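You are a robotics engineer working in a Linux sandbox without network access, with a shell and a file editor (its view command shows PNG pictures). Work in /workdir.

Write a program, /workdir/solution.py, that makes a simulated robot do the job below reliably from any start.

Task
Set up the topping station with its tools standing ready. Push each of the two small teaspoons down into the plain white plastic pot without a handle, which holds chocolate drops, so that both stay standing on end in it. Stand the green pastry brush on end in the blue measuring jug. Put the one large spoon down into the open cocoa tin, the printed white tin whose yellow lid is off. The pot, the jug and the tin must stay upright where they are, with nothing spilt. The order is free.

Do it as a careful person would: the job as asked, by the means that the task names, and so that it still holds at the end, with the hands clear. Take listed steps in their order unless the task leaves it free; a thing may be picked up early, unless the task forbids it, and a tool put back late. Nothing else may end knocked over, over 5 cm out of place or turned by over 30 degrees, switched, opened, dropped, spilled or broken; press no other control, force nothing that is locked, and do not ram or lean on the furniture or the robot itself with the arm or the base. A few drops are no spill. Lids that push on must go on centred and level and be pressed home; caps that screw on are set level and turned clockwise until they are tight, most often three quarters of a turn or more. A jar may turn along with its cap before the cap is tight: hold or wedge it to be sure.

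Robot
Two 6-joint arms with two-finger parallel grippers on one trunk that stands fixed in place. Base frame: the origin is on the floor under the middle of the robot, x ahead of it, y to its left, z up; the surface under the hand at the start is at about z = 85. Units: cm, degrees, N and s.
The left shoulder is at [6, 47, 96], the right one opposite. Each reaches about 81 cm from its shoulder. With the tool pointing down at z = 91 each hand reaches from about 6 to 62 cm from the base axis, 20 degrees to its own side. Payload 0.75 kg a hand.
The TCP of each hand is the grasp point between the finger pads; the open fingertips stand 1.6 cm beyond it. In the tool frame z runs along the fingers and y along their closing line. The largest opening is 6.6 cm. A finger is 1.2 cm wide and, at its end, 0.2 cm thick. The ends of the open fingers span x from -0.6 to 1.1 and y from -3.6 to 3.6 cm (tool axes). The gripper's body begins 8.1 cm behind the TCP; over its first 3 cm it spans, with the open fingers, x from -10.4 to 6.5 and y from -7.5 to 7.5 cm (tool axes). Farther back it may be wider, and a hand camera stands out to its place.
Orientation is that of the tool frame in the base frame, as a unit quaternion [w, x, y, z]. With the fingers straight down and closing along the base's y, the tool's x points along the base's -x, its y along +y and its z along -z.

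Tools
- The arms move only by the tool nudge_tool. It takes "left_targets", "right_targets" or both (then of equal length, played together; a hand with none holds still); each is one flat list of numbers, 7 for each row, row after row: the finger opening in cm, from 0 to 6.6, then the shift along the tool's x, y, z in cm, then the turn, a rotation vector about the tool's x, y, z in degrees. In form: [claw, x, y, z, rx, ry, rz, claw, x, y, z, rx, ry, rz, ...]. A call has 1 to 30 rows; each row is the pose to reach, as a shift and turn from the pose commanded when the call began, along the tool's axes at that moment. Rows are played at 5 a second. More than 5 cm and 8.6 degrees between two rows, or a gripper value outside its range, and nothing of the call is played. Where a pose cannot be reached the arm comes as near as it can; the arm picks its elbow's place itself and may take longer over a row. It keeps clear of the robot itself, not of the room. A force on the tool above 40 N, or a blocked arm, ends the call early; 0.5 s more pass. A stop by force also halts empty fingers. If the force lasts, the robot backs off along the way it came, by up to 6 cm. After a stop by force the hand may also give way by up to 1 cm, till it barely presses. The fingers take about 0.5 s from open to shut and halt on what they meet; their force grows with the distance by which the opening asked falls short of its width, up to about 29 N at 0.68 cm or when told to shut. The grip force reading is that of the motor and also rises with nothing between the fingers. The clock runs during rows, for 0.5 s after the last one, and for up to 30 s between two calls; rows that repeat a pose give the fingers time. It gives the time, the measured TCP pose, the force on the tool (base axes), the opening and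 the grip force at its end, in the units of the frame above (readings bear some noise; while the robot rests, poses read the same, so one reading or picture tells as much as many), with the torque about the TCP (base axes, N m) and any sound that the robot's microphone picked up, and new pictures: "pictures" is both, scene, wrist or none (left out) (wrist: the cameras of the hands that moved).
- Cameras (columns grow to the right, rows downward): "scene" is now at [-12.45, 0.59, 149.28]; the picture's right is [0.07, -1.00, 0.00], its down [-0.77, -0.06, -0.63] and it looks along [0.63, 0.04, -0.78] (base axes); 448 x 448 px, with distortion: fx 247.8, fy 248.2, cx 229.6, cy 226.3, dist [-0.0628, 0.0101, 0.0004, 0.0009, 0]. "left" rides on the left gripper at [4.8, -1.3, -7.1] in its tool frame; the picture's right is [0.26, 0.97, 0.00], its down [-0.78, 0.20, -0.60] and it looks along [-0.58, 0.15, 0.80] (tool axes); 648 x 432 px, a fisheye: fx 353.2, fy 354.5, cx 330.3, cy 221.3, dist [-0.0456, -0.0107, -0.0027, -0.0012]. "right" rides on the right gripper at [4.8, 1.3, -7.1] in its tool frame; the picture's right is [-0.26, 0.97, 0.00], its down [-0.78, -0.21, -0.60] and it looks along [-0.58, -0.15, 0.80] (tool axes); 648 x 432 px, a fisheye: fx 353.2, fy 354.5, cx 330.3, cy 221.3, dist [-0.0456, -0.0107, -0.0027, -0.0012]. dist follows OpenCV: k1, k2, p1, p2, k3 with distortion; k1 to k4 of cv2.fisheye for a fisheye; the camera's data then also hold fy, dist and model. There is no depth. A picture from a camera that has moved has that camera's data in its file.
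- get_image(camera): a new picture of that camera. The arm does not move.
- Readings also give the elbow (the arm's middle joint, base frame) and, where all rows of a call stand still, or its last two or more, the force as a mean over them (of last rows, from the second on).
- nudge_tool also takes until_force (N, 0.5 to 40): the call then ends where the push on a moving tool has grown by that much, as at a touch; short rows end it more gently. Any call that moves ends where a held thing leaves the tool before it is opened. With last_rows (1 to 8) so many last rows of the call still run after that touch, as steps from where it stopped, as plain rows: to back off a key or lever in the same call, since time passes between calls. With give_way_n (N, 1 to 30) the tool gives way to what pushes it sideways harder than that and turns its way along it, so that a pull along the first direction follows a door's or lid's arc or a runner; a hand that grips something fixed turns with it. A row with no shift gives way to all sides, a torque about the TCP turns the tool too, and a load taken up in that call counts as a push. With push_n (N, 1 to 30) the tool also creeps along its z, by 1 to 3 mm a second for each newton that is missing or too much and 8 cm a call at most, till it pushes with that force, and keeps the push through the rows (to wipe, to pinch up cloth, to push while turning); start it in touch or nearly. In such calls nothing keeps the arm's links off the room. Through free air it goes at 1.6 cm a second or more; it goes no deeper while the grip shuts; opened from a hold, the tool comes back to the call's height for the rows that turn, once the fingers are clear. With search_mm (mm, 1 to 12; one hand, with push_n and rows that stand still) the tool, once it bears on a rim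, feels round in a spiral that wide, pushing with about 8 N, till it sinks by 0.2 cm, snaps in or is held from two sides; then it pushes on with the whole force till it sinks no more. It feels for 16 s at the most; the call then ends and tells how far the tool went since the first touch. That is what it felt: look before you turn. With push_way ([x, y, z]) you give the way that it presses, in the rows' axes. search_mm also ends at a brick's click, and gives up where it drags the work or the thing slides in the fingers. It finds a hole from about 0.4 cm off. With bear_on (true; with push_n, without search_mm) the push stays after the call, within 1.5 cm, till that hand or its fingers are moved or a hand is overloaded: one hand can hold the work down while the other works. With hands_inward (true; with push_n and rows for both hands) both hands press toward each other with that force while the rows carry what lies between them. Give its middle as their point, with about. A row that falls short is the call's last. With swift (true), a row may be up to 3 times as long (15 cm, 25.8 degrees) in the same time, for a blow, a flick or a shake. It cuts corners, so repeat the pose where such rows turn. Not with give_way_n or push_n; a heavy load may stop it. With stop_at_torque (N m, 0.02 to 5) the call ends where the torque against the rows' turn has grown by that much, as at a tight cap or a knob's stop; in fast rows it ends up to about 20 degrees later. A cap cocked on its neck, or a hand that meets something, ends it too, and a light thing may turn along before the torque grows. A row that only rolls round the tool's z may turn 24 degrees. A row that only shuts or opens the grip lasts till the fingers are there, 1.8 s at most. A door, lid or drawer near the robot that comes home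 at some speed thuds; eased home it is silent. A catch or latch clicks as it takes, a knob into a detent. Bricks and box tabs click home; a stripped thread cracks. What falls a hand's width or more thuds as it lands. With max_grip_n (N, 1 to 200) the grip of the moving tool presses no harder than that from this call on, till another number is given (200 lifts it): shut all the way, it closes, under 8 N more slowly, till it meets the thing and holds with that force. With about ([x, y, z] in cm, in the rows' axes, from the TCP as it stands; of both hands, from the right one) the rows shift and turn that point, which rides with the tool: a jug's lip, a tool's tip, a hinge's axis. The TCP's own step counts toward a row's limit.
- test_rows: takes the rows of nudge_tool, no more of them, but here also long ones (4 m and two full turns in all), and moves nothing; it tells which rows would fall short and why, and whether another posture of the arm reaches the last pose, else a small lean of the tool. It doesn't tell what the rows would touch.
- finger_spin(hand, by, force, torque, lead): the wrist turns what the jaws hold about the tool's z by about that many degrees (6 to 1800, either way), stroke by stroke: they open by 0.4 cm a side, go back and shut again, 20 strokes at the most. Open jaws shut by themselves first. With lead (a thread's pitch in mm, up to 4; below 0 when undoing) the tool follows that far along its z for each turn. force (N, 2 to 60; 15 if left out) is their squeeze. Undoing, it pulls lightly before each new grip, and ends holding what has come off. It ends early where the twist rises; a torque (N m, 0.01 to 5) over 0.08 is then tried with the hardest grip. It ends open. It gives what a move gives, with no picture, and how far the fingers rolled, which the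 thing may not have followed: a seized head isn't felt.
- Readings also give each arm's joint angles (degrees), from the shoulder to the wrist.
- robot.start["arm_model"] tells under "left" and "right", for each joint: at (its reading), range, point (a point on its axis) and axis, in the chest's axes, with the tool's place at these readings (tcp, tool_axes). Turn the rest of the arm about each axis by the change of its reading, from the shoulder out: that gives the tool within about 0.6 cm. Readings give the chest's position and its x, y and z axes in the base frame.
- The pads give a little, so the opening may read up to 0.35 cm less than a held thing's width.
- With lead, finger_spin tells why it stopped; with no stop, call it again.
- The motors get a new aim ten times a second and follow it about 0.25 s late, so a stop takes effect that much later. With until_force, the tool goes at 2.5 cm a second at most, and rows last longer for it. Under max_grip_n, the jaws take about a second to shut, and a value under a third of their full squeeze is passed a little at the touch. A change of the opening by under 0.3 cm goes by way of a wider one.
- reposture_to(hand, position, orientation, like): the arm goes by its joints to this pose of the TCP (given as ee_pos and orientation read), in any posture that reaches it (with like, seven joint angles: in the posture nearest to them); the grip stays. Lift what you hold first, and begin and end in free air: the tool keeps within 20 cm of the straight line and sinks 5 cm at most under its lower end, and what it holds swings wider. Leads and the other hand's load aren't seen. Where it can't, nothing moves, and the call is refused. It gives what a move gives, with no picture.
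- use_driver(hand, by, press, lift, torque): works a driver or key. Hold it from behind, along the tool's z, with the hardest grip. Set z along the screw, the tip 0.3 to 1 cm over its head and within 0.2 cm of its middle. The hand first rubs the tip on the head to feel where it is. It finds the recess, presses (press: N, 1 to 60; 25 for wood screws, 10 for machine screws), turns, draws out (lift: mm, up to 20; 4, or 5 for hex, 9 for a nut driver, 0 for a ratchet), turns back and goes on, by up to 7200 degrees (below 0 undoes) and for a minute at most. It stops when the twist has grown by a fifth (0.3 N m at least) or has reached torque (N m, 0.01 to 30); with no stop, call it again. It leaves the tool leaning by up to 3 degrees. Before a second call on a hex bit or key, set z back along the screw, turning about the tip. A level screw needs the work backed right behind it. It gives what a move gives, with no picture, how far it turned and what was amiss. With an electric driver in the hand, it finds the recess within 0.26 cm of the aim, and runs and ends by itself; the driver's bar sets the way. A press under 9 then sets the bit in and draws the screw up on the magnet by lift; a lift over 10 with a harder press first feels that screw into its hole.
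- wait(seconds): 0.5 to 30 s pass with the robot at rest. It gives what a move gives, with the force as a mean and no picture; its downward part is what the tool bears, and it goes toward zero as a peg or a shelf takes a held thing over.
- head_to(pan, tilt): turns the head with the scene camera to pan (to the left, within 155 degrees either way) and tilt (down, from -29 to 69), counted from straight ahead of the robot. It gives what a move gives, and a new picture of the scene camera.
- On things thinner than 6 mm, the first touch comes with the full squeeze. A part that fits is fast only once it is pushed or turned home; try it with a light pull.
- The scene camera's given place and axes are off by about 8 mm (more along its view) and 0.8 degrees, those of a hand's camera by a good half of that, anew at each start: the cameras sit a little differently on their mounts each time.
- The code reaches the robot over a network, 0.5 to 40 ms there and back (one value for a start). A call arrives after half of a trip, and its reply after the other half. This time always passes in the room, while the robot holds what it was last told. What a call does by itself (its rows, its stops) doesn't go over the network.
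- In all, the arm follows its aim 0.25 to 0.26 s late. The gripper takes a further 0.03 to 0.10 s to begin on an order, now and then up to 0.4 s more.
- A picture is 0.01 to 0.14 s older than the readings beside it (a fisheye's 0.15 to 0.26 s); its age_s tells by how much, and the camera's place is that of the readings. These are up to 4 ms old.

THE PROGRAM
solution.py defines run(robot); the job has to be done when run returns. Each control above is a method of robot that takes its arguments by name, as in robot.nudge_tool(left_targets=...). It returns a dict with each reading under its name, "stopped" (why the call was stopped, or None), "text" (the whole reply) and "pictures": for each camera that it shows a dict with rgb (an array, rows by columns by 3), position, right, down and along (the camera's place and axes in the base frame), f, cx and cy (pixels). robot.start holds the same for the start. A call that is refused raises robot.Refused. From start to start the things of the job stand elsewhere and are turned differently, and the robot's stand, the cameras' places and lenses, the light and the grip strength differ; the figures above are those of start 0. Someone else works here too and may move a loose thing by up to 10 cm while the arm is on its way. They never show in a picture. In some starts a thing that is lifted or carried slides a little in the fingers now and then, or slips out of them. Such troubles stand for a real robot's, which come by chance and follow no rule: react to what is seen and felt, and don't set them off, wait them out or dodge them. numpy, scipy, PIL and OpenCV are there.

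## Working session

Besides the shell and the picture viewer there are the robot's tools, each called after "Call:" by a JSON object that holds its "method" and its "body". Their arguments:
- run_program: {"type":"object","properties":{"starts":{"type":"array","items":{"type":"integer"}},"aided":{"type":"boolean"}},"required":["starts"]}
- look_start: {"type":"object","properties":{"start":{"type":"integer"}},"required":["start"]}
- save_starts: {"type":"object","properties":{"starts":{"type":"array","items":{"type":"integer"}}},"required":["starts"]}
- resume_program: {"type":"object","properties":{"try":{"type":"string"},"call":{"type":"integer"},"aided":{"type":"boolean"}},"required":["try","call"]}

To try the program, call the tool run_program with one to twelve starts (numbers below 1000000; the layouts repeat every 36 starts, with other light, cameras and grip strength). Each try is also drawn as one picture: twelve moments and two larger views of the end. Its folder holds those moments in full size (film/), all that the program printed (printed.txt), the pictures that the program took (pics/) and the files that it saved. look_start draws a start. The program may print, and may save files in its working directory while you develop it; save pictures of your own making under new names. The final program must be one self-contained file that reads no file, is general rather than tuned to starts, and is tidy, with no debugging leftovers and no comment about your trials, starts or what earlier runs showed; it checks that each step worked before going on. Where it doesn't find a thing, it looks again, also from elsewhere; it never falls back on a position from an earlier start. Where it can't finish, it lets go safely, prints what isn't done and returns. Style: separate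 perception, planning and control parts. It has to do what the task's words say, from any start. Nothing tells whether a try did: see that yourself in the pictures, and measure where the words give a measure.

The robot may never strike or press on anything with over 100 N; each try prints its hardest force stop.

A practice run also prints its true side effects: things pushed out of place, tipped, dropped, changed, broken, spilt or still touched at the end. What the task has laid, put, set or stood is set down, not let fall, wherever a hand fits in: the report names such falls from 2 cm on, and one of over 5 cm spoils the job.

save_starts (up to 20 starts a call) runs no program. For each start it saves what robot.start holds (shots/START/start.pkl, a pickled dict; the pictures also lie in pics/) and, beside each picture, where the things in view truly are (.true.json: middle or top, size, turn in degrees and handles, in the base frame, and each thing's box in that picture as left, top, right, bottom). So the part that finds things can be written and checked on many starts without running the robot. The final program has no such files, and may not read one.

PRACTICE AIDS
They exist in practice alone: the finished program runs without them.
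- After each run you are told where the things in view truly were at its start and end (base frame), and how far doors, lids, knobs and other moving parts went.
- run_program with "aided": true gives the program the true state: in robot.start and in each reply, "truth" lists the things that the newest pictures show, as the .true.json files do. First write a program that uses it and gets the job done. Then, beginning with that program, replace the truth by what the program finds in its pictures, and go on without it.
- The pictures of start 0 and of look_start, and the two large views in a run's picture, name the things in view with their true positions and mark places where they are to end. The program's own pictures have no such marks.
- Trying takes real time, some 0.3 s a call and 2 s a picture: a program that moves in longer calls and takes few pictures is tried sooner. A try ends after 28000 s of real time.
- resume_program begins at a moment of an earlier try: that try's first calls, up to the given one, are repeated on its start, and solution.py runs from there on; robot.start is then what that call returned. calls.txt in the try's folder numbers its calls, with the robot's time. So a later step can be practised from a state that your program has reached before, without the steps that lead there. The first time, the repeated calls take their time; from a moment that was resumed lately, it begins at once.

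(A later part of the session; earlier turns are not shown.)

View /workdir/dev/m.png

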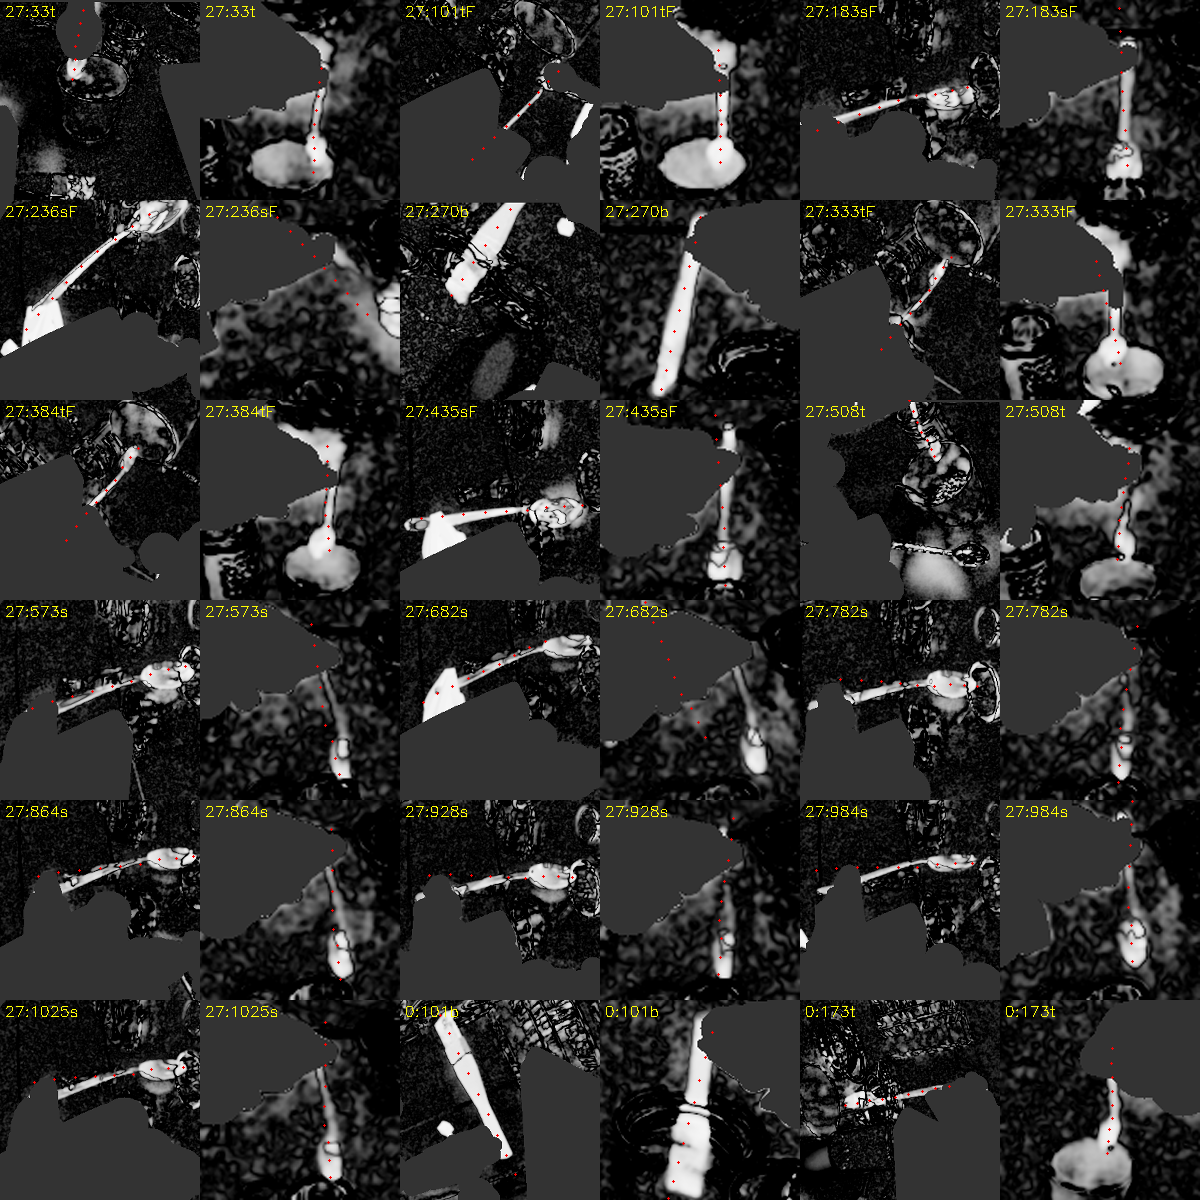

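```bash
cd /workdir; wc -l src/*.py dev/*.py; ls runs
```

```text
   215 src/00_head.py
   247 src/10_view.py
   103 src/11_flat.py
   117 src/12_vessel.py
   119 src/13_held.py
   111 src/14_table.py
   166 src/20_arm.py
   144 src/21_plan.py
   198 src/30_control.py
   386 src/40_job.py
   103 dev/base.py
    26 dev/e1.py
    36 dev/e2.py
    30 dev/e3.py
    20 dev/e4.py
    17 dev/e5.py
    54 dev/e6.py
    59 dev/e7.py
     8 dev/ed.py
    61 dev/logger.py
    13 dev/mont.py
    25 dev/overlay.py
  1806 dev/sol.py
    10 dev/survey.py
    18 dev/t1.py
    20 dev/t2.py
    14 dev/t3.py
    16 dev/t4.py
    13 dev/t5.py
    36 dev/t6.py
    12 dev/t_E.py
    12 dev/t_dbg.py
     6 dev/t_log.py
    23 dev/t_plan.py
    23 dev/t_scene.py
    66 dev/tools.py
    10 dev/view.py
    64 dev/x.py
  4407 total
002_start1
004_start0
005_start0
006_start0
007_start0
008_start22
008_start34
008_start5
008_start8
009_start27
009_start35
010_start0
010_start27
010_start3
010_start35
011_start0
011_start22
011_start28
011_start8
```

```bash
cd /workdir; cat src/00_head.py src/10_view.py src/11_flat.py
```

```text
"""Sets up the topping station: teaspoons into the pot, brush into the jug, spoon into the tin.

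Perception fits outline models of the things to the pictures. Planning chooses a hand, a grasp and
free paths. Control moves the soft arms and checks each step. Units are cm and degrees.
"""
import copy
import itertools
from dataclasses import dataclass, replace
from functools import cached_property

import cv2
import numpy as np
from scipy.spatial.transform import Rotation

TABLE = 85.0
UP = np.array([0.0, 0.0, 1.0])
HANDS = ("left", "right")


# ======================================================================================
# Geometry
# ======================================================================================

def norm(v):
    return np.linalg.norm(v, axis=-1)


def unit(v):
    v = np.asarray(v, float)
    return v / (norm(v)[..., None] + 1e-12)


def vector(*parts):
    return np.stack(np.broadcast_arrays(*parts), -1).astype(float)


def heading(angle):
    a = np.radians(angle)
    return vector(np.cos(a), np.sin(a), 0.0)


def bearing(v):
    return np.degrees(np.arctan2(v[..., 1], v[..., 0]))


def wrapped(angle):
    return (angle + 180.0) % 360.0 - 180.0


def angle_between(a, b):
    return np.degrees(np.arccos(np.clip(np.sum(unit(a) * unit(b), -1), -1, 1)))


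def turn(rotvec):
    """Rotation matrices for rotation vectors."""
    v = np.asarray(rotvec, float)
    return Rotation.from_rotvec(v.reshape(-1, 3), degrees=True).as_matrix().reshape(v.shape + (3,))


def turn_y(angle):
    return turn(vector(0.0, angle, 0.0))


def turn_z(angle):
    return turn(vector(0.0, 0.0, angle))


def rotvec_of(matrix):
    return Rotation.from_matrix(matrix).as_rotvec(degrees=True)


def transposed(matrix):
    return np.swapaxes(matrix, -1, -2)


def rotated(matrix, v):
    return np.einsum("...ij,...j->...i", matrix, v)


def grid(*axes):
    """All combinations of the given values, one to a row."""
    return np.stack(np.meshgrid(*axes, indexing="ij"), -1).reshape(-1, len(axes)).astype(float)


def steps(half, step):
    n = int(round(half / step))
    return np.arange(-n, n + 1) * step


@dataclass(eq=False)
class Pose:
    """A place p and axes R; both may carry leading batch dimensions."""
    p: np.ndarray
    R: np.ndarray

    def __matmul__(self, other):
        return Pose(self.p + rotated(self.R, other.p), self.R @ other.R)

    def __getitem__(self, index):
        return Pose(self.p[index], self.R[index])

    def inverse(self):
        return Pose(-rotated(transposed(self.R), self.p), transposed(self.R))

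    def shifted(self, shift):
        p = self.p + shift
        return Pose(p, np.broadcast_to(self.R, p.shape + (3,)))

    def point(self, local):
        return self.p + rotated(self.R, np.asarray(local, float))

    def points(self, local):
        return self.p[..., None, :] + local @ transposed(self.R)


# ======================================================================================
# The things of the job
# ======================================================================================

@dataclass(frozen=True)
class VesselKind:
    name: str
    foot_radius: float
    rim_radius: float
    height: float
    floor: float


@dataclass(frozen=True)
class UtensilKind:
    """Its frame has the origin under the handle's end, x towards the head and z up as it lies."""
    name: str
    profile: tuple      # rows of distance from the handle's end, half width, height; five round the end
    thickness: float
    outlined: float     # how much of the length shows as an outline on the table
    head: float         # where the widest part is
    hold: float         # where the fingers take it for standing it up
    tilts: tuple        # how far the fingers may lean towards the head as they take it
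    squeeze: float      # the grip that keeps it from swinging without rolling it over
    vessel: VesselKind
    aside: float        # how far off the vessel's middle it is set down
    leans: tuple        # how far it may lean to that side, so that it comes to rest on the nearest rim

    @property
    def length(self):
        return self.profile[-1][0]

    def half_width(self, along):
        return np.interp(along, *np.array(self.profile).T[[0, 1]])

    def height(self, along):
        return np.interp(along, *np.array(self.profile).T[[0, 2]])

    def spine(self, along):
        return vector(along, 0.0, self.height(along))


SPOON_PROFILE = np.array([
    (0.0, 0.0, 0.15), (0.03, 0.16, 0.15), (0.12, 0.3, 0.15), (0.26, 0.41, 0.15), (0.45, 0.45, 0.15),
    (2.0, 0.41, 0.33), (5.0, 0.3, 0.75), (7.0, 0.22, 1.05), (8.6, 0.19, 1.25),
    (9.4, 0.25, 1.15), (9.9, 0.8, 1.05), (10.6, 1.27, 1.05), (11.5, 1.43, 1.1), (12.5, 1.25, 1.15),
    (13.4, 0.8, 1.2), (14.0, 0.2, 1.25)])
BRUSH_PROFILE = (
    (0.0, 0.0, 0.55), (0.01, 0.3, 0.55), (0.04, 0.55, 0.55), (0.15, 0.72, 0.55), (0.45, 0.8, 0.55),
    (7.3, 0.68, 0.55), (12.0, 1.75, 0.55), (21.0, 1.75, 0.55))

POT = VesselKind("pot", 4.4, 5.3, 11.0, 0.4)
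TIN = VesselKind("tin", 3.75, 3.75, 12.5, 0.4)
JUG = VesselKind("jug", 4.7, 5.6, 14.4, 0.4)
VESSELS = (JUG, TIN, POT)

TEASPOON = UtensilKind("teaspoon", tuple(map(tuple, SPOON_PROFILE)), thickness=0.16, outlined=14.0, head=11.6,
                       hold=3.2, tilts=(12, 20, 28, 36), squeeze=18, vessel=POT, aside=2.5, leans=(10,))
SPOON = UtensilKind("spoon", tuple(map(tuple, SPOON_PROFILE * 1.35)), thickness=0.22, outlined=18.9, head=15.7,
                    hold=5.6, tilts=(5, 14, 23, 32), squeeze=25, vessel=TIN, aside=0.0, leans=(1, 7))
BRUSH = UtensilKind("brush", BRUSH_PROFILE, thickness=1.1, outlined=14.2, head=18.0,
                    hold=3.4, tilts=(-4, 5, 14, 23), squeeze=30, vessel=JUG, aside=1.9, leans=(9,))


@dataclass(eq=False)
class Vessel:
    kind: VesselKind
    foot: np.ndarray
    score: float = 0.0
    handle_bearings: tuple = ()     # the ways in which the jug's handle may point
    holds: tuple = ()               # the utensils that stand in it, relative to its foot

    @property
    def mouth(self):
        return self.foot + UP * self.kind.height


@dataclass(eq=False)
class Utensil:
    kind: UtensilKind
    pose: Pose
    score: float = 0.0

    @property
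    def yaw(self):
        return float(bearing(self.pose.R[:, 0]))

    @property
    def middle(self):
        return self.at(self.kind.length / 2)

    @property
    def tip(self):
        return self.at(self.kind.length)

    def at(self, along):
        return self.pose.point(self.kind.spine(along))

    def spine(self, count=12):
        return self.at(np.linspace(0, self.kind.length, count))


# ======================================================================================
# Perception: pictures, edges and outline fitting
# ======================================================================================

class Edges:
    """Thin edges, 0 to 1, for each pixel and each of a few directions of the edge's normal.

    'any' tells how busy the picture is at each pixel, whatever the direction.
    """
    BINS = 8

    def __init__(self, maps, busy):
        self.maps = maps
        self.any = busy
        self._wider = {}

    @classmethod
    def of(cls, image, blur, faint):
        normals = heading(np.arange(cls.BINS) * 180 / cls.BINS)[:, :2].astype(np.float32)

        def slopes(picture):
            gy, gx = np.gradient(picture.reshape(picture.shape[:2] + (-1,)), axis=(0, 1))
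            xx, xy, yy = (gx * gx).mean(-1), (gx * gy).mean(-1), (gy * gy).mean(-1)
            return np.sqrt(np.maximum([xx * c * c + 2 * xy * c * s + yy * s * s for c, s in normals], 0))

        sharp = cv2.GaussianBlur(image, (0, 0), blur)
        plain = slopes(sharp)
        across = np.minimum(plain, slopes(sharp - cv2.GaussianBlur(sharp, (0, 0), 3 * blur)))
        noise = np.percentile(across.max(0), 35)
        strength = np.maximum(across - 0.6 * np.roll(across, cls.BINS // 2, 0) - noise, 0)
        strength /= strength + faint + 1.5 * noise
        maps = []
        for normal, slope, edge in zip(normals, plain, strength):
            ahead, behind = (cv2.warpAffine(slope, np.c_[np.eye(2), way * normal], slope.shape[::-1])
                             for way in (1, -1))
            thin = edge * (slope >= np.maximum(ahead, behind))
            maps.append(np.minimum(cv2.GaussianBlur(thin, (0, 0), 0.9 * blur) * 2.3 * blur, 1))
        busy = np.maximum(across.max(0) - 1.5 * noise, 0)
        return cls(np.dstack(maps).astype(np.float32), busy / (busy + faint + 1.5 * noise))

    def wider(self, radius):
        """The same edges spread by some pixels, for a coarse search."""
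        radius = int(round(radius))
        if radius < 1:
            return self
        if radius not in self._wider:
            disc = cv2.getStructuringElement(cv2.MORPH_ELLIPSE, (2 * radius + 1, 2 * radius + 1))
            self._wider[radius] = Edges(cv2.GaussianBlur(cv2.dilate(self.maps, disc), (0, 0), radius / 2), self.any)
        return self._wider[radius]


class View:
    """A picture with its camera, and the mask of the pixels that show the room."""

    def __init__(self, picture, zoom=1):
        self.rgb = cv2.resize(np.asarray(picture["rgb"], np.uint8), None, fx=zoom, fy=zoom,
                              interpolation=cv2.INTER_CUBIC)
        axes = np.array([picture["right"], picture["down"], picture["along"]], float).T
        self.pose = Pose(np.array(picture["position"], float), Rotation.from_matrix(axes).as_matrix())
        self.focal = zoom * np.array([picture["f"], picture.get("fy", picture["f"])])
        self.centre = zoom * (np.array([picture["cx"], picture["cy"]]) + 0.5) - 0.5
        self.dist = list(picture.get("dist", ())) + [0.0] * 5
        self.fisheye = picture.get("model") == "fisheye"
        self.blur = 0.6 + 0.4 * zoom
        self.free = np.zeros(self.rgb.shape[:2], np.uint8)
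        self.free[3:-3, 3:-3] = 1
        if self.fisheye:
            v, u = np.indices(self.free.shape)
            self.free[np.hypot(u - self.centre[0], v - self.centre[1]) > 0.95 * self.focal[0]] = 0

    def project(self, points):
        local = (points - self.pose.p) @ self.pose.R
        x, y, z = local[..., 0], local[..., 1], local[..., 2]
        k = self.dist
        if self.fisheye:
            r = np.hypot(x, y) + 1e-9
            t = np.minimum(np.arctan2(r, z), 1.3)
            s = t * t
            gain = t * (1 + s * (k[0] + s * (k[1] + s * (k[2] + s * k[3])))) / r
            u, v = x * gain, y * gain
        else:
            z = np.maximum(z, 1.0)
            x, y = x / z, y / z
            s = np.minimum(x * x + y * y, 3.0)
            gain = 1 + s * (k[0] + s * (k[1] + s * k[4]))
            u = x * gain + 2 * k[2] * x * y + k[3] * (s + 2 * x * x)
            v = y * gain + 2 * k[3] * x * y + k[2] * (s + 2 * y * y)
        return np.stack([u, v], -1) * self.focal + self.centre

    def pixels(self, points):
        """Row and column indices of points; what is outside lands on the masked border."""
        return self.indices(self.project(points))

    def indices(self, uv):
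        rows, columns = self.free.shape
        return (np.clip(uv[..., 1] + 0.5, 0, rows - 1).astype(np.int32),
                np.clip(uv[..., 0] + 0.5, 0, columns - 1).astype(np.int32))

    def scale_at(self, point):
        """Pixels to the centimetre."""
        return self.focal[0] / norm(point - self.pose.p)

    def hide(self, points, margin):
        """Masks the convex outline of the points, and some pixels around it."""
        hull = cv2.convexHull(np.clip(self.project(points), -4000, 4000).astype(np.int32))
        cv2.fillConvexPoly(self.free, hull, 0)
        cv2.polylines(self.free, [hull], True, 0, 2 * int(margin) + 1)

    def hide_balls(self, centres, radii, margin):
        for centre, radius in zip(centres, radii):
            if (centre - self.pose.p) @ self.pose.R[:, 2] > 5:
                size = int((radius + margin) * self.scale_at(centre))
                cv2.circle(self.free, self.project(centre).astype(int), size, 0, -1)

    def copy(self):
        twin = copy.copy(self)
        twin.free = self.free.copy()
        return twin

    @cached_property
    def light(self):
        """Log brightness of the colours, with the colour cast taken out."""
        light = np.log(self.rgb.astype(np.float32) + 12.0)
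        shown = light[self.free > 0][::7]
        return light - np.median(shown - shown.mean(-1, keepdims=True), 0)

    @cached_property
    def grey(self):
        return cv2.GaussianBlur(self.light.mean(-1), (0, 0), self.blur)

    @cached_property
    def green(self):
        r, g, b = cv2.split(cv2.GaussianBlur(self.light, (0, 0), self.blur))
        return np.clip((g - np.maximum(r, b) - 0.06) / 0.36, 0, 1)

    @cached_property
    def blue(self):
        r, g, b = cv2.split(cv2.GaussianBlur(self.light, (0, 0), self.blur))
        return np.clip((b - r - 0.2) / 0.3, 0, 1) * (b > g)

    @cached_property
    def warm(self):
        return np.clip(cv2.GaussianBlur(self.light[..., 0] - self.light[..., 2], (0, 0), 1.5 * self.blur), -0.2, 0.2)

    @cached_property
    def coloured(self):
        return np.clip((np.ptp(cv2.GaussianBlur(self.light, (0, 0), self.blur), axis=-1) - 0.2) / 0.15, 0, 1)

    @cached_property
    def edges(self):
        return Edges.of(self.light, self.blur, 0.006)

    @cached_property
    def green_edges(self):
        return Edges.of(self.green, self.blur, 0.025)

    def mean_at(self, image, points):
        """Mean of an image over the unmasked points of each row."""
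        return self.mean_over(image, self.pixels(points))

    def mean_over(self, image, pixels):
        seen = self.free[pixels]
        return (image[pixels] * seen).sum(-1) / (seen.sum(-1) + 1e-3)

    def support(self, edges, points, tangents):
        """How well edges follow each row of outline points, and how much of it is in view."""
        uv = self.project(points)
        way = self.project(points + 0.1 * tangents) - uv
        bins = np.round(np.arctan2(way[..., 0], -way[..., 1]) * Edges.BINS / np.pi).astype(np.int32)
        rows, columns = self.indices(uv)
        seen = self.free[rows, columns]
        total = (edges.maps[rows, columns, bins % Edges.BINS] * seen).sum(-1)
        return total / (seen.sum(-1) + 0.05 * seen.shape[-1]), seen.mean(-1)


def scores_of(score, tries):
    return np.concatenate([score(tries[i:i + 2000]) for i in range(0, len(tries), 2000)])


def climb(score, start, spans, rounds=5):
    """Maximises a score by ever finer grids around the best try. Returns it with its score."""
    spans = np.array(spans, float)
    ticks = (0, -1, 1) if np.count_nonzero(spans) > 3 else (0, -0.5, 0.5, -1, 1)
    pattern = grid(*[ticks if span else (0,) for span in spans]) * spans
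    best = np.array(start, float)
    for n in range(rounds):
        tries = best + pattern * 0.62 ** n
        scores = score(tries)
        best = tries[np.argmax(scores)]
    return best, float(scores.max())


def peaks(tries, scores, apart, count):
    """The best tries whose places lie apart."""
    found = []
    scores = scores.copy()
    while len(found) < count and np.isfinite(scores.max()):
        found.append(tries[np.argmax(scores)])
        scores[norm(tries[:, :2] - found[-1][:2]) < apart] = -np.inf
    return found


# ======================================================================================
# Perception: the hand's own fingers
# ======================================================================================

FULL_OPENING = 6.6
FINGERTIP_Z = 1.6
FINGERTIP_X = (-0.25, 0.75)


def finger_body(side, opening):
    """Points on the edges of one finger, in the tool frame."""
    tip = grid(FINGERTIP_X, (0.0, 0.25), (FINGERTIP_Z,))
    waist = grid((-2.2, 2.3), (0.3, 2.4), (-3.2,))
    root = grid((-3.0, 3.0), (0.5, 3.3), (-6.0,))
    t = np.linspace(0, 1, 6)[:, None, None]
    points = np.concatenate([tip + (waist - tip) * t, waist + (root - waist) * t]).reshape(-1, 3)
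    return (points + [0, opening / 2, 0]) * [1, side, 1]


def camera_mount_error(view, tool):
    """The true place of a hand's camera less its given one, in tool axes, from the open fingers."""
    camera = tool.inverse().point(view.pose.p)
    t = np.linspace(0.1, 1, 8)[:, None]
    outline, outward = [], []
    for side in (-1, 1):
        far = side * camera[1] < 0
        corners = np.array([(-2.0, 0.9 if far else 0.42), (-1.0, 0.0), (0.0, 0.0),
                            (-0.36 if far else -0.45, 1.5)]) + [FINGERTIP_X[1], FULL_OPENING / 2]
        for a, b in zip(corners, corners[1:]):
            outline.append((a + (b - a) * t) * [1, side])
            outward.append(np.tile(unit([b[1] - a[1], a[0] - b[0]]) * [1, side], (len(t), 1)))
    outline = np.c_[np.concatenate(outline), np.full(6 * len(t), FINGERTIP_Z)]
    outward = np.c_[np.concatenate(outward), np.zeros(6 * len(t))]

    def contrast(shifts, gap):
        outside, inside = (view.grey[view.pixels(tool.point(outline + way * outward - shifts[:, None]))]
                           for way in (gap, -gap))
        return np.clip(outside - inside, -0.3, 0.6).mean(-1)

    tries = grid(*[steps(1.2, 0.12)] * 3)
    best = tries[np.argmax(scores_of(lambda s: contrast(s, 0.15), tries))]
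    best, score = climb(lambda s: contrast(s, 0.06), best, (0.15, 0.15, 0.2))
    return best if score > 0.2 else None


# ======================================================================================
# Perception: utensils lying on the table
# ======================================================================================

def flat_outline(kind, close):
    """Outline points with tangents, and points around them where the table must be bare.

    For a close view, more of them lie near the handle's end.
    """
    end, gap = kind.outlined, 0.7 if close else 1.1
    cap = np.linspace(0, 1, 9 if close else 5)[1:] ** 2 * kind.half_width(0.9)
    half = np.r_[cap, 0.9 + (end - 1.05) * np.linspace(0, 1, 28) ** (1.5 if close else 1)]
    along, side = np.r_[half[::-1], 0, half], np.r_[-np.ones_like(half), 0, np.ones_like(half)]
    points = vector(along, side * kind.half_width(along), kind.height(along))
    across = np.outer((-0.6, -0.2, 0.2, 0.6), (0, 1, 0))
    tangents = np.concatenate([unit(np.gradient(points, axis=0)), np.tile((0, -1, 0), (4, 1))])
    points = np.concatenate([points, kind.spine(end) + across * kind.half_width(end)])
    along = np.linspace(0, end, 16)
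    beyond = grid(gap * np.array([0.7, 1.1, 1.5]), (-0.3, 0.3), (0,))
    around = [vector(along, side * (kind.half_width(along) + gap), kind.height(along)) for side in (-1, 1)]
    return points, tangents, np.concatenate([*around, kind.spine(0) - beyond, kind.spine(end) + beyond])


def flat_poses(tries, pivot):
    """Poses from rows of x, y, yaw and height, which place the point 'pivot' cm from the handle's end."""
    R = turn_z(tries[:, 2])
    return Pose(vector(tries[:, 0], tries[:, 1], tries[:, 3]) - pivot * R[:, :, 0], R)


def flat_score(view, kind, spread=0.0, close=False):
    """Scores poses of a lying utensil by the edges along its outline and the calm around it."""
    edges = (view.green_edges if kind is BRUSH else view.edges).wider(spread)
    points, tangents, around = flat_outline(kind, close)
    middle = points[::4] * [1, 0, 1]

    def score(poses):
        outline, ways = poses.points(points), tangents @ transposed(poses.R)
        facing = np.sign(np.sum((ways @ turn_z(-90)) * (view.pose.p - outline), -1))
        outline[..., 2] -= 0.45 * kind.thickness * facing
        support, seen = view.support(edges, outline, ways)
        if kind is not BRUSH:
            support -= 0.6 * view.mean_at(view.coloured, poses.points(middle))
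        return support - view.mean_at(edges.any, poses.points(around)) - 2 * np.maximum((0.3 if close else 0.7) - seen, 0)
    return score


def find_utensils(view, kinds, area):
    """All likely utensils of the given kinds with the head on the area's points, the best first."""
    if BRUSH in kinds:
        evidence = view.green
    else:
        evidence = view.edges.any * (1 - cv2.dilate(view.coloured, np.ones((7, 7))))

    def ring(radius):
        at = view.pixels(area[:, None] + UP + radius * heading(np.arange(0, 360, 30)))
        return (evidence[at] * view.free[at]).mean(-1)

    blob = (ring(0.5) + ring(1.1)) / 2 - ring(3.2)
    seeds = peaks(area[blob > 0.1], blob[blob > 0.1], 2.5, 16) if (blob > 0.1).any() else []
    found = []
    for seed, kind in itertools.product(seeds, kinds):
        tries = grid(steps(1.0, 0.5), steps(1.0, 0.5), np.arange(0, 360, 4), (TABLE,)) + [*seed[:2], 0, 0]
        widest = 0.83 * kind.outlined
        coarse, fine = flat_score(view, kind, 0.25 * view.scale_at(seed)), flat_score(view, kind)
        best = tries[np.argmax(scores_of(lambda rows: coarse(flat_poses(rows, widest)), tries))]
        best[:2] -= heading(best[2])[:2] * (widest - kind.outlined / 2)
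        best, score = climb(lambda rows: fine(flat_poses(rows, kind.outlined / 2)), best, (0.5, 0.5, 3, 0), 6)
        found.append(Utensil(kind, flat_poses(best[None], kind.outlined / 2)[0], score))
    distinct = []
    for one in sorted(found, key=lambda u: -u.score):
        if one.score > 0.15 and not any(overlap(one, other) for other in distinct):
            distinct.append(one)
    return distinct


def overlap(one, other):
    return np.mean(norm(one.spine()[:, None] - other.spine(30)).min(1) < 1.5) > 0.3


def refit_close(view, guess, pivot, reach, lengthwise):
    """Fits a lying utensil in a close view, within 'reach' cm across a guess and 'lengthwise' cm along it.

    The hand's true angles differ from the read ones, so the table may seem to slope about the point 'pivot'.
    """
    kind = guess.kind
    origin = guess.pose @ Pose(vector(pivot, 0, 0), np.eye(3))

    def poses(rows):
        along, across, yaw, slope = rows.T
        R = turn_z(yaw) @ turn_y(slope)
        return origin @ Pose(vector(along * (lengthwise > 0), across, 0) - pivot * R[..., 0], R)

    def scoring(spread):
        score = flat_score(view, kind, spread * view.scale_at(guess.middle), close=True)
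        return lambda rows: score(poses(rows)) - 0.015 * np.sum((rows / [reach, reach, 10, 4]) ** 2, -1)

    coarse, fine = scoring(0.16), scoring(0.04)
    tries = grid(steps(lengthwise, 0.45), steps(reach, 0.25), steps(9, 2.25), (-3, 0, 3))
    starts = [climb(coarse, best, (0.3, 0.15, 1.2, 2), 4)[0] for best in peaks(tries, scores_of(coarse, tries), 0.6, 5)]
    best, score = max((climb(fine, best, (0.25, 0.12, 1, 1.2), 6) for best in starts), key=lambda fit: fit[1])
    return Utensil(kind, poses(best * [1, 1, 1, 0]), score)
```

```bash
cd /workdir; cat src/12_vessel.py src/13_held.py src/14_table.py
```

```text
# ======================================================================================
# Perception: vessels
# ======================================================================================

def vessel_frames(view, feet):
    """Frames at the vessels' feet with x towards the camera."""
    return Pose(feet, turn_z(bearing(view.pose.p - feet)))


def wall_points(kind, angles, levels, share=1.0):
    rows = grid(angles, levels)
    radius = share * (kind.foot_radius + (kind.rim_radius - kind.foot_radius) * rows[:, 1:])
    return heading(rows[:, 0]) * radius + UP * kind.height * rows[:, 1:]


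def vessel_body(vessel):
    return vessel.foot + wall_points(vessel.kind, np.arange(0, 360, 20), (0, 1))


def vessel_outline(kind, distance, elevation):
    """Rim, sides and near foot of a vessel seen from its +x, as points with tangents."""
    flare = (kind.rim_radius - kind.foot_radius) / kind.height
    graze = np.degrees(np.arccos(np.clip(kind.foot_radius / distance + flare * np.tan(np.radians(elevation)), 0, 0.9)))
    rim, foot = np.arange(0, 360, 12.0), np.linspace(-graze, graze, 10)
    levels = np.linspace(0.06, 0.9, 11)
    points = [wall_points(kind, rim, (1,)), wall_points(kind, foot, (0,)), wall_points(kind, (-graze, graze), levels)]
    sides = unit(UP + flare * heading(np.repeat((-graze, graze), len(levels))))
    return np.concatenate(points), np.concatenate([heading(rim + 90), heading(foot + 90), sides])


def vessel_score(view, kind, near, spread=0.0):
    """Scores frames of a vessel that stands about at 'near' by its outline and its looks."""
    ray = view.pose.p - near
    points, tangents = vessel_outline(kind, norm(ray[:2]), 90 - angle_between(ray, UP))
    wall = wall_points(kind, np.linspace(-50, 50, 5), (0.2, 0.45, 0.7))
    lining = wall_points(kind, np.linspace(130, 230, 5), (0.76, 0.87))
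    beside = wall_points(kind, (-100, -80, 80, 100), (0.2, 0.5, 0.8), 1.45)
    edges = view.edges.wider(spread)

    def score(frames):
        support, seen = view.support(edges, frames.points(points), tangents @ transposed(frames.R))
        places = [view.pixels(frames.points(part)) for part in (wall, lining, beside)]

        def means(image):
            return np.array([view.mean_over(image, place) for place in places])

        blue = means(view.blue)
        if kind is JUG:
            looks = 0.6 * np.minimum(blue[:2] - 0.7, 0).sum(0)
        elif kind is TIN:
            grey = means(view.grey)
            looks = 0.5 * np.clip(grey[0] - grey[1] - 0.5, -1, 0) + 0.4 * np.clip(grey[0] - grey[2] + 0.3, -1, 0) - blue[0]
        else:
            warm, grey = means(view.warm), means(view.grey)
            looks = (0.1 - 0.35 * means(edges.any)[:2].sum(0) + 3 * np.clip(warm[:2].min(0) - warm[2] - 0.07, -0.15, 0)
                     - 0.4 * np.maximum(np.abs(grey[0] - grey[1]) - 0.35, 0) - blue[0])
        return support + looks - 2 * np.maximum(0.6 - seen, 0)
    return score


def find_vessel(view, kind, area, step):
    """The best fit of a vessel with its foot on the area's points, which lie 'step' apart."""
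    near = area.mean(0)

    def on_table(score):
        return lambda rows: score(vessel_frames(view, vector(rows[:, 0], rows[:, 1], TABLE)))

    coarse = on_table(vessel_score(view, kind, near, 0.45 * step * view.scale_at(near)))
    fits = []
    for start in peaks(area, scores_of(coarse, area), 3.0, 6):
        fine = on_table(vessel_score(view, kind, start))
        tries = start[:2] + grid(steps(2.1, 0.3), steps(1.2, 0.3)) * step
        fits.append(climb(fine, tries[np.argmax(fine(tries))], (0.25, 0.25), 3))
    best, score = max(fits, key=lambda fit: fit[1])
    vessel = Vessel(kind, np.array([*best, TABLE]), score)
    if kind is JUG:
        vessel.handle_bearings = jug_handle_bearings(view, vessel)
    return vessel


JUG_HANDLE = np.array([(7.0, 0, 13.6), (8.5, 0, 13.4)] + [(9.5, 0, z) for z in np.linspace(12.5, 4.5, 6)])


def jug_handle_bearings(view, jug):
    """The bearings at which the handle shows, or else those at which the jug would hide it."""
    outside = view.copy()
    outside.hide(vessel_body(jug), 2)
    bearings = np.arange(0, 360, 10.0)
    at = view.pixels(Pose(jug.foot, turn_z(bearings)).points(JUG_HANDLE))
    blue = cv2.dilate(view.blue, np.ones((5, 5)))[at]
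    seen = outside.free[at]
    belief = ((2 * blue - 1) * seen).sum(-1)
    return tuple(bearings[belief >= belief.max() - 2.5])


def align_view(view, vessel, reach):
    """Moves the camera so that the vessel in its picture is where it is believed. Returns the fit's score."""
    base = vessel_frames(view, vessel.foot)
    ray = unit(vessel.mouth - view.pose.p)
    axes = np.array([base.R[:, 1], np.cross(ray, base.R[:, 1]), ray])

    def frames(rows):
        R = turn(rows[:, 3:] @ base.R.T[:2]) @ base.R
        return Pose(vessel.mouth + rows[:, :3] @ axes - R[:, :, 2] * vessel.kind.height, R)

    def scoring(spread):
        score = vessel_score(view, vessel.kind, vessel.foot, spread * view.scale_at(vessel.mouth))
        return lambda rows: score(frames(rows))

    coarse, fine = scoring(0.4), scoring(0)
    tries = grid(steps(reach, 0.6), steps(reach, 0.6), (-3, 0, 3), (-4, 0, 4), (-4, 0, 4))
    starts = [climb(coarse, start, (0.5, 0.5, 2, 3, 3), 4)[0] for start in peaks(tries, scores_of(coarse, tries), 1.0, 4)]
    best, score = max((climb(fine, start, (0.25, 0.25, 1.2, 2, 2), 7) for start in starts), key=lambda fit: fit[1])
    view.pose = base @ frames(best[None])[0].inverse() @ view.pose
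    return score


# ======================================================================================
# Perception: a utensil in the hand, over its vessel
# ======================================================================================

UNKNOWN_CHANGE = 0.2


def change_map(view, before, place):
    """How surely each pixel differs from an earlier view, 0 to 1. The camera may have swayed a little."""
    now, then = (cv2.GaussianBlur(one.light, (0, 0), 0.8 * view.blur) for one in (view, before))
    row, column = view.pixels(place)
    window = np.s_[max(row - 110, 0):row + 110, max(column - 110, 0):column + 110]
    alike = cv2.GaussianBlur(np.float32(np.abs(now - then).max(-1) < 0.4) * view.free, (0, 0), 4)[window] ** 4
    details = [(grey - cv2.GaussianBlur(grey, (0, 0), 3))[window] * alike for grey in (then.mean(-1), now.mean(-1))]

    def swayed(image, shift):
        return cv2.warpAffine(image, np.c_[np.eye(2), shift], image.shape[1::-1], borderMode=cv2.BORDER_REPLICATE)

    sway = climb(lambda shifts: -np.array([np.abs(swayed(details[0], shift) - details[1]).sum() for shift in shifts]),
                 (0, 0), (2, 2), 4)[0]
    then = swayed(then, sway)
    then += np.median((now - then)[window], (0, 1))
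    near = cv2.getStructuringElement(cv2.MORPH_CROSS, (3, 3))
    change = np.maximum(np.maximum(now - cv2.dilate(then, near), cv2.erode(then, near) - now), 0).mean(-1)
    change /= change + 0.025 + 2 * np.median(np.abs(now - then)[window])
    change[(view.free & before.free) == 0] = UNKNOWN_CHANGE
    change[arm_mask(view, (then - now).mean(-1), view.scale_at(place))] = UNKNOWN_CHANGE
    return change


def arm_mask(view, darkening, scale):
    """Where a black arm has come into the picture: large solid patches that have gone dark."""
    disc = cv2.getStructuringElement(cv2.MORPH_ELLIPSE, (2 * int(0.45 * scale) + 1,) * 2)
    solid = cv2.morphologyEx(np.uint8((darkening > 0.4) & (view.green < 0.3)), cv2.MORPH_OPEN, disc)
    _, labels, stats, _ = cv2.connectedComponentsWithStats(solid)
    large = (stats[:, cv2.CC_STAT_AREA] > 30 * scale ** 2)[labels] * solid
    return cv2.dilate(large, disc) > 0


def body_points(utensil, eye, along):
    """Points on a stretch of a utensil as it shows to an eye, and points beside it, in its own frame."""
    kind = utensil.kind
    sideways = unit(np.cross(utensil.pose.inverse().point(eye), (1, 0, 0)))
    width = kind.half_width(along)
    belly = np.maximum(0.33 * (width - 0.45), 0) * (kind is not BRUSH)
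    middle = kind.spine(along) - np.outer(belly, UP)
    half = np.hypot(width * sideways[1], (belly + kind.thickness / 2) * sideways[2])[:, None]
    return (np.concatenate([middle + share * half * sideways for share in (-0.7, 0, 0.7)]),
            np.concatenate([middle + way * (half + 0.75) * sideways for way in (1, -1)]))


def change_score(view, change, guess, body, beside):
    """Scores poses of a utensil by the change on it less that beside it, in a coarse or a fine way."""
    images = [cv2.GaussianBlur(change, (0, 0), spread * view.scale_at(guess.tip)) for spread in (0.07, 0.3)]

    def score(poses, coarse):
        return images[coarse][view.pixels(poses.points(body))].mean(-1) - images[coarse][view.pixels(poses.points(beside))].mean(-1)
    return score


def fit_hanging(view, before, guess, ways, reaches, lean_axis, most_lean):
    """Fits a held utensil by shifting it along two ways and leaning it about its head."""
    kind = guess.kind
    body, beside = body_points(guess, view.pose.p, np.r_[np.linspace(kind.hold + 1.5, kind.head - 2.5, 10),
                                                        np.linspace(kind.head - 2, kind.length - 0.3, 12)])
    beyond = kind.spine(kind.length) + grid((0.7, 1.1, 1.5), (-0.4, 0.4), (-0.4, 0.4))
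    score = change_score(view, change_map(view, before, guess.middle), guess, body, np.concatenate([beside, beyond]))

    def poses(rows):
        R = turn(rows[:, 2:] * lean_axis) @ guess.pose.R
        return Pose(guess.at(kind.head) + rows[:, :2] @ ways - rotated(R, kind.spine(kind.head)), R)

    def total(coarse):
        def scores(rows):
            tried = poses(rows)
            at_fingers = (tried.point(kind.spine(kind.hold)) - guess.at(kind.hold)) @ np.linalg.pinv(ways)
            return score(tried, coarse) - 0.1 * np.sum((at_fingers / reaches) ** 2, -1) - 0.05 * (rows[:, 2] / 20) ** 2
        return scores

    tries = grid(steps(reaches[0] + most_lean / 8, 0.4), steps(reaches[1], 0.4), steps(most_lean, 4))
    spans = np.array([0.3, 0.3, min(most_lean, 3)])
    starts = [climb(total(True), start, spans, 3)[0] for start in peaks(tries, scores_of(total(True), tries), 1.0, 4)]
    best = max((climb(total(False), start, spans) for start in starts), key=lambda fit: fit[1])[0]
    found = poses(best[None])
    return Utensil(kind, found[0], float(score(found, False)[0])), best


def fit_held(close_views, far_views, guess, closing):
    """Fits a held utensil to two pairs of views, each of now and of before it came. Gives both scores too.

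    The close views give its lean, which is likeliest about the fingers' closing line, and its place but
    for the distance. The far views give that.
    """
    eye = close_views[0].pose.p
    ahead = unit((guess.middle - eye) * [1, 1, 0])
    lean_axis = unit(ahead + 4 * (ahead @ closing) * closing * [1, 1, 0])
    close = fit_hanging(*close_views, guess, np.array([np.cross(ahead, UP), UP]), (4.5, 4.0), lean_axis, 32)[0]
    ray = unit(close.at(guess.kind.head) - eye)
    far, shift = fit_hanging(*far_views, close, np.array([ray, UP]), (5.0, 0.9), UP, 0)
    return replace(close, pose=close.pose.shifted(shift[0] * ray)), (close.score, far.score)


def fit_standing(view, before, vessel, guess):
    """Finds the handle of a utensil that was let go in a vessel, wherever it has come to lean."""
    kind = guess.kind
    body, beside = body_points(guess, view.pose.p, np.linspace(0.4, kind.length - vessel.kind.height + 1.5, 8))
    score = change_score(view, change_map(view, before, vessel.mouth), guess, body, beside)

    def poses(rows):
        tops = vessel.mouth + vector(rows[:, 0], rows[:, 1], 0)
        axis = np.cross(guess.pose.R[:, 0], unit(guess.tip - tops))
        R = turn(unit(axis) * angle_between(guess.pose.R[:, 0], guess.tip - tops)[:, None]) @ guess.pose.R
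        return Pose(guess.tip - rotated(R, kind.spine(kind.length)), R)

    tries = grid(*[steps(vessel.kind.rim_radius + 0.5, 0.25)] * 2)
    scores = score(poses(tries), False) - 0.02 * angle_between(poses(tries).R[:, :, 0], guess.pose.R[:, 0]) / 5
    return Utensil(kind, poses(tries)[np.argmax(scores)], float(scores.max()))


# ======================================================================================
# Perception: what is on the table
# ======================================================================================

def table_area(xs, ys, step):
    return grid(np.arange(*xs, step), np.arange(*ys, step), (TABLE,))


def area_around(point, reach, step):
    return grid(point[0] + steps(reach, step), point[1] + steps(reach, step), (TABLE,))


def find_front_edge(view):
    """A frame on the table's front edge, with x towards the table's middle."""
    line = vector(0, np.linspace(-45, 45, 46), 0)

    def frames(rows):
        return Pose(vector(rows[:, 0], 0, TABLE), turn_z(rows[:, 1]))

    def score(rows):
        edge = frames(rows)
        support = view.support(view.edges.wider(1), edge.points(line), edge.R[:, None, :, 1])[0]
        grey, busy = ([view.mean_at(image, edge.points(line + (x, 0, 0))) for x in (1.8, -1.8)]
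                      for image in (view.grey, view.edges.any))
        return support + np.clip(grey[0] - grey[1], -0.5, 0.5) - busy[0]

    tries = grid(np.arange(12, 38, 0.3), steps(20, 0.5))
    return frames(tries[[np.argmax(scores_of(score, tries))]])[0]


class Table:
    """The things as the scene camera shows them, shifted by what the hands have found of its error."""
    SURE_VESSEL = 0.25

    def __init__(self):
        self.vessels = {}
        self.lying = []
        self.edge = None
        self.shift = np.zeros(3)

    def correct(self, offset):
        offset = offset * [1, 1, 0]
        self.shift = self.shift + offset
        self.edge = self.edge.shifted(offset)
        self.vessels = {kind: replace(one, foot=one.foot + offset) for kind, one in self.vessels.items()}
        self.lying = [replace(one, pose=one.pose.shifted(offset)) for one in self.lying]

    def inside(self, points):
        """How far points lie behind the table's front edge."""
        return self.edge.inverse().point(points)[..., 0]

    def columns(self, measured=None):
        """Cylinders that cover the vessels; one of these may have been measured better."""
        vessels = {**self.vessels, **({measured.kind: measured} if measured else {})}
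        columns = [cover(vessel) for vessel in vessels.values() for cover in (vessel_columns, leaning_columns)]
        return np.concatenate([np.zeros((0, 5)), *columns])

    def seek_vessel(self, view, kind, area):
        for other in self.vessels.values():
            if other.kind is not kind:
                area = area[norm(area - other.foot) > kind.foot_radius + other.kind.foot_radius]
        return find_vessel(view, kind, area[self.inside(area) > 3], 1.0)

    def note_vessels(self, view):
        """Adds the vessels that the view shows, and follows known ones. Tells whether one was moved."""
        moved = False
        for kind in VESSELS:
            known = self.vessels.get(kind)
            if known is None:
                found = self.seek_vessel(view, kind, table_area((30, 86), (-64, 56), 1.0))
                if found.score > self.SURE_VESSEL:
                    self.vessels[kind] = found
                continue
            here = find_vessel(view, kind, area_around(known.foot, 1, 1.0), 1.0)
            found = here if here.score > 0.8 * known.score else self.seek_vessel(view, kind, area_around(known.foot, 12, 1.0))
            shown = view.free[view.pixels(vessel_body(known))].mean()
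            if shown > 0.6 and found.score > max(self.SURE_VESSEL, 0.7 * known.score) and norm(found.foot - known.foot) > 0.8:
                self.vessels[kind] = replace(found, holds=known.holds)
                moved = True
        return moved

    def utensils_in(self, view, kinds, area):
        """The utensils of the given kinds that lie with their heads in the area, the surest first."""
        view = view.copy()
        margin = 2.5 if view.fisheye else 0.6
        for vessel in self.vessels.values():
            view.hide(vessel_body(vessel), margin * view.scale_at(vessel.mouth))
        if not view.fisheye:
            view.hide(self.edge.points(grid((0.7, -12), np.linspace(-75, 75, 9), (0,))), 0)
        area = area[self.inside(area) > -margin]
        groups = [[kind for kind in (TEASPOON, SPOON)] if set(kinds) - {BRUSH} else [], [BRUSH] if BRUSH in kinds else []]
        found = [one for group in groups if group for one in find_utensils(view, group, area)]
        return sorted((one for one in found if self.inside(one.middle) > -margin), key=lambda one: -one.score)

    def candidate(self, kind, futile):
        """The likeliest lying utensil of a kind that was not looked for in vain."""
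        fresh = [one for one in self.lying if not any(other.kind is one.kind and overlap(one, other) for other in futile)]
        return max((one for one in fresh if one.kind is kind), key=lambda one: one.score, default=None)

    def bare_poses(self, kind, but=None):
        """Poses in which a utensil could lie clear of everything else."""
        rows = grid(np.arange(30, 50, 4), np.arange(-30, 31, 5), np.arange(0, 360, 20), (TABLE,))
        poses = flat_poses(rows, kind.length / 2)
        spines = poses.points(kind.spine(np.linspace(0, kind.length, 6)))
        bare = (column_gaps(self.columns(), spines).min(1) > 5) & (self.inside(spines).min(1) > 5)
        for other in self.lying:
            if other is not but:
                bare &= norm(spines[:, :, None] - other.spine()).min((1, 2)) > 4.5
        return poses[bare]
```

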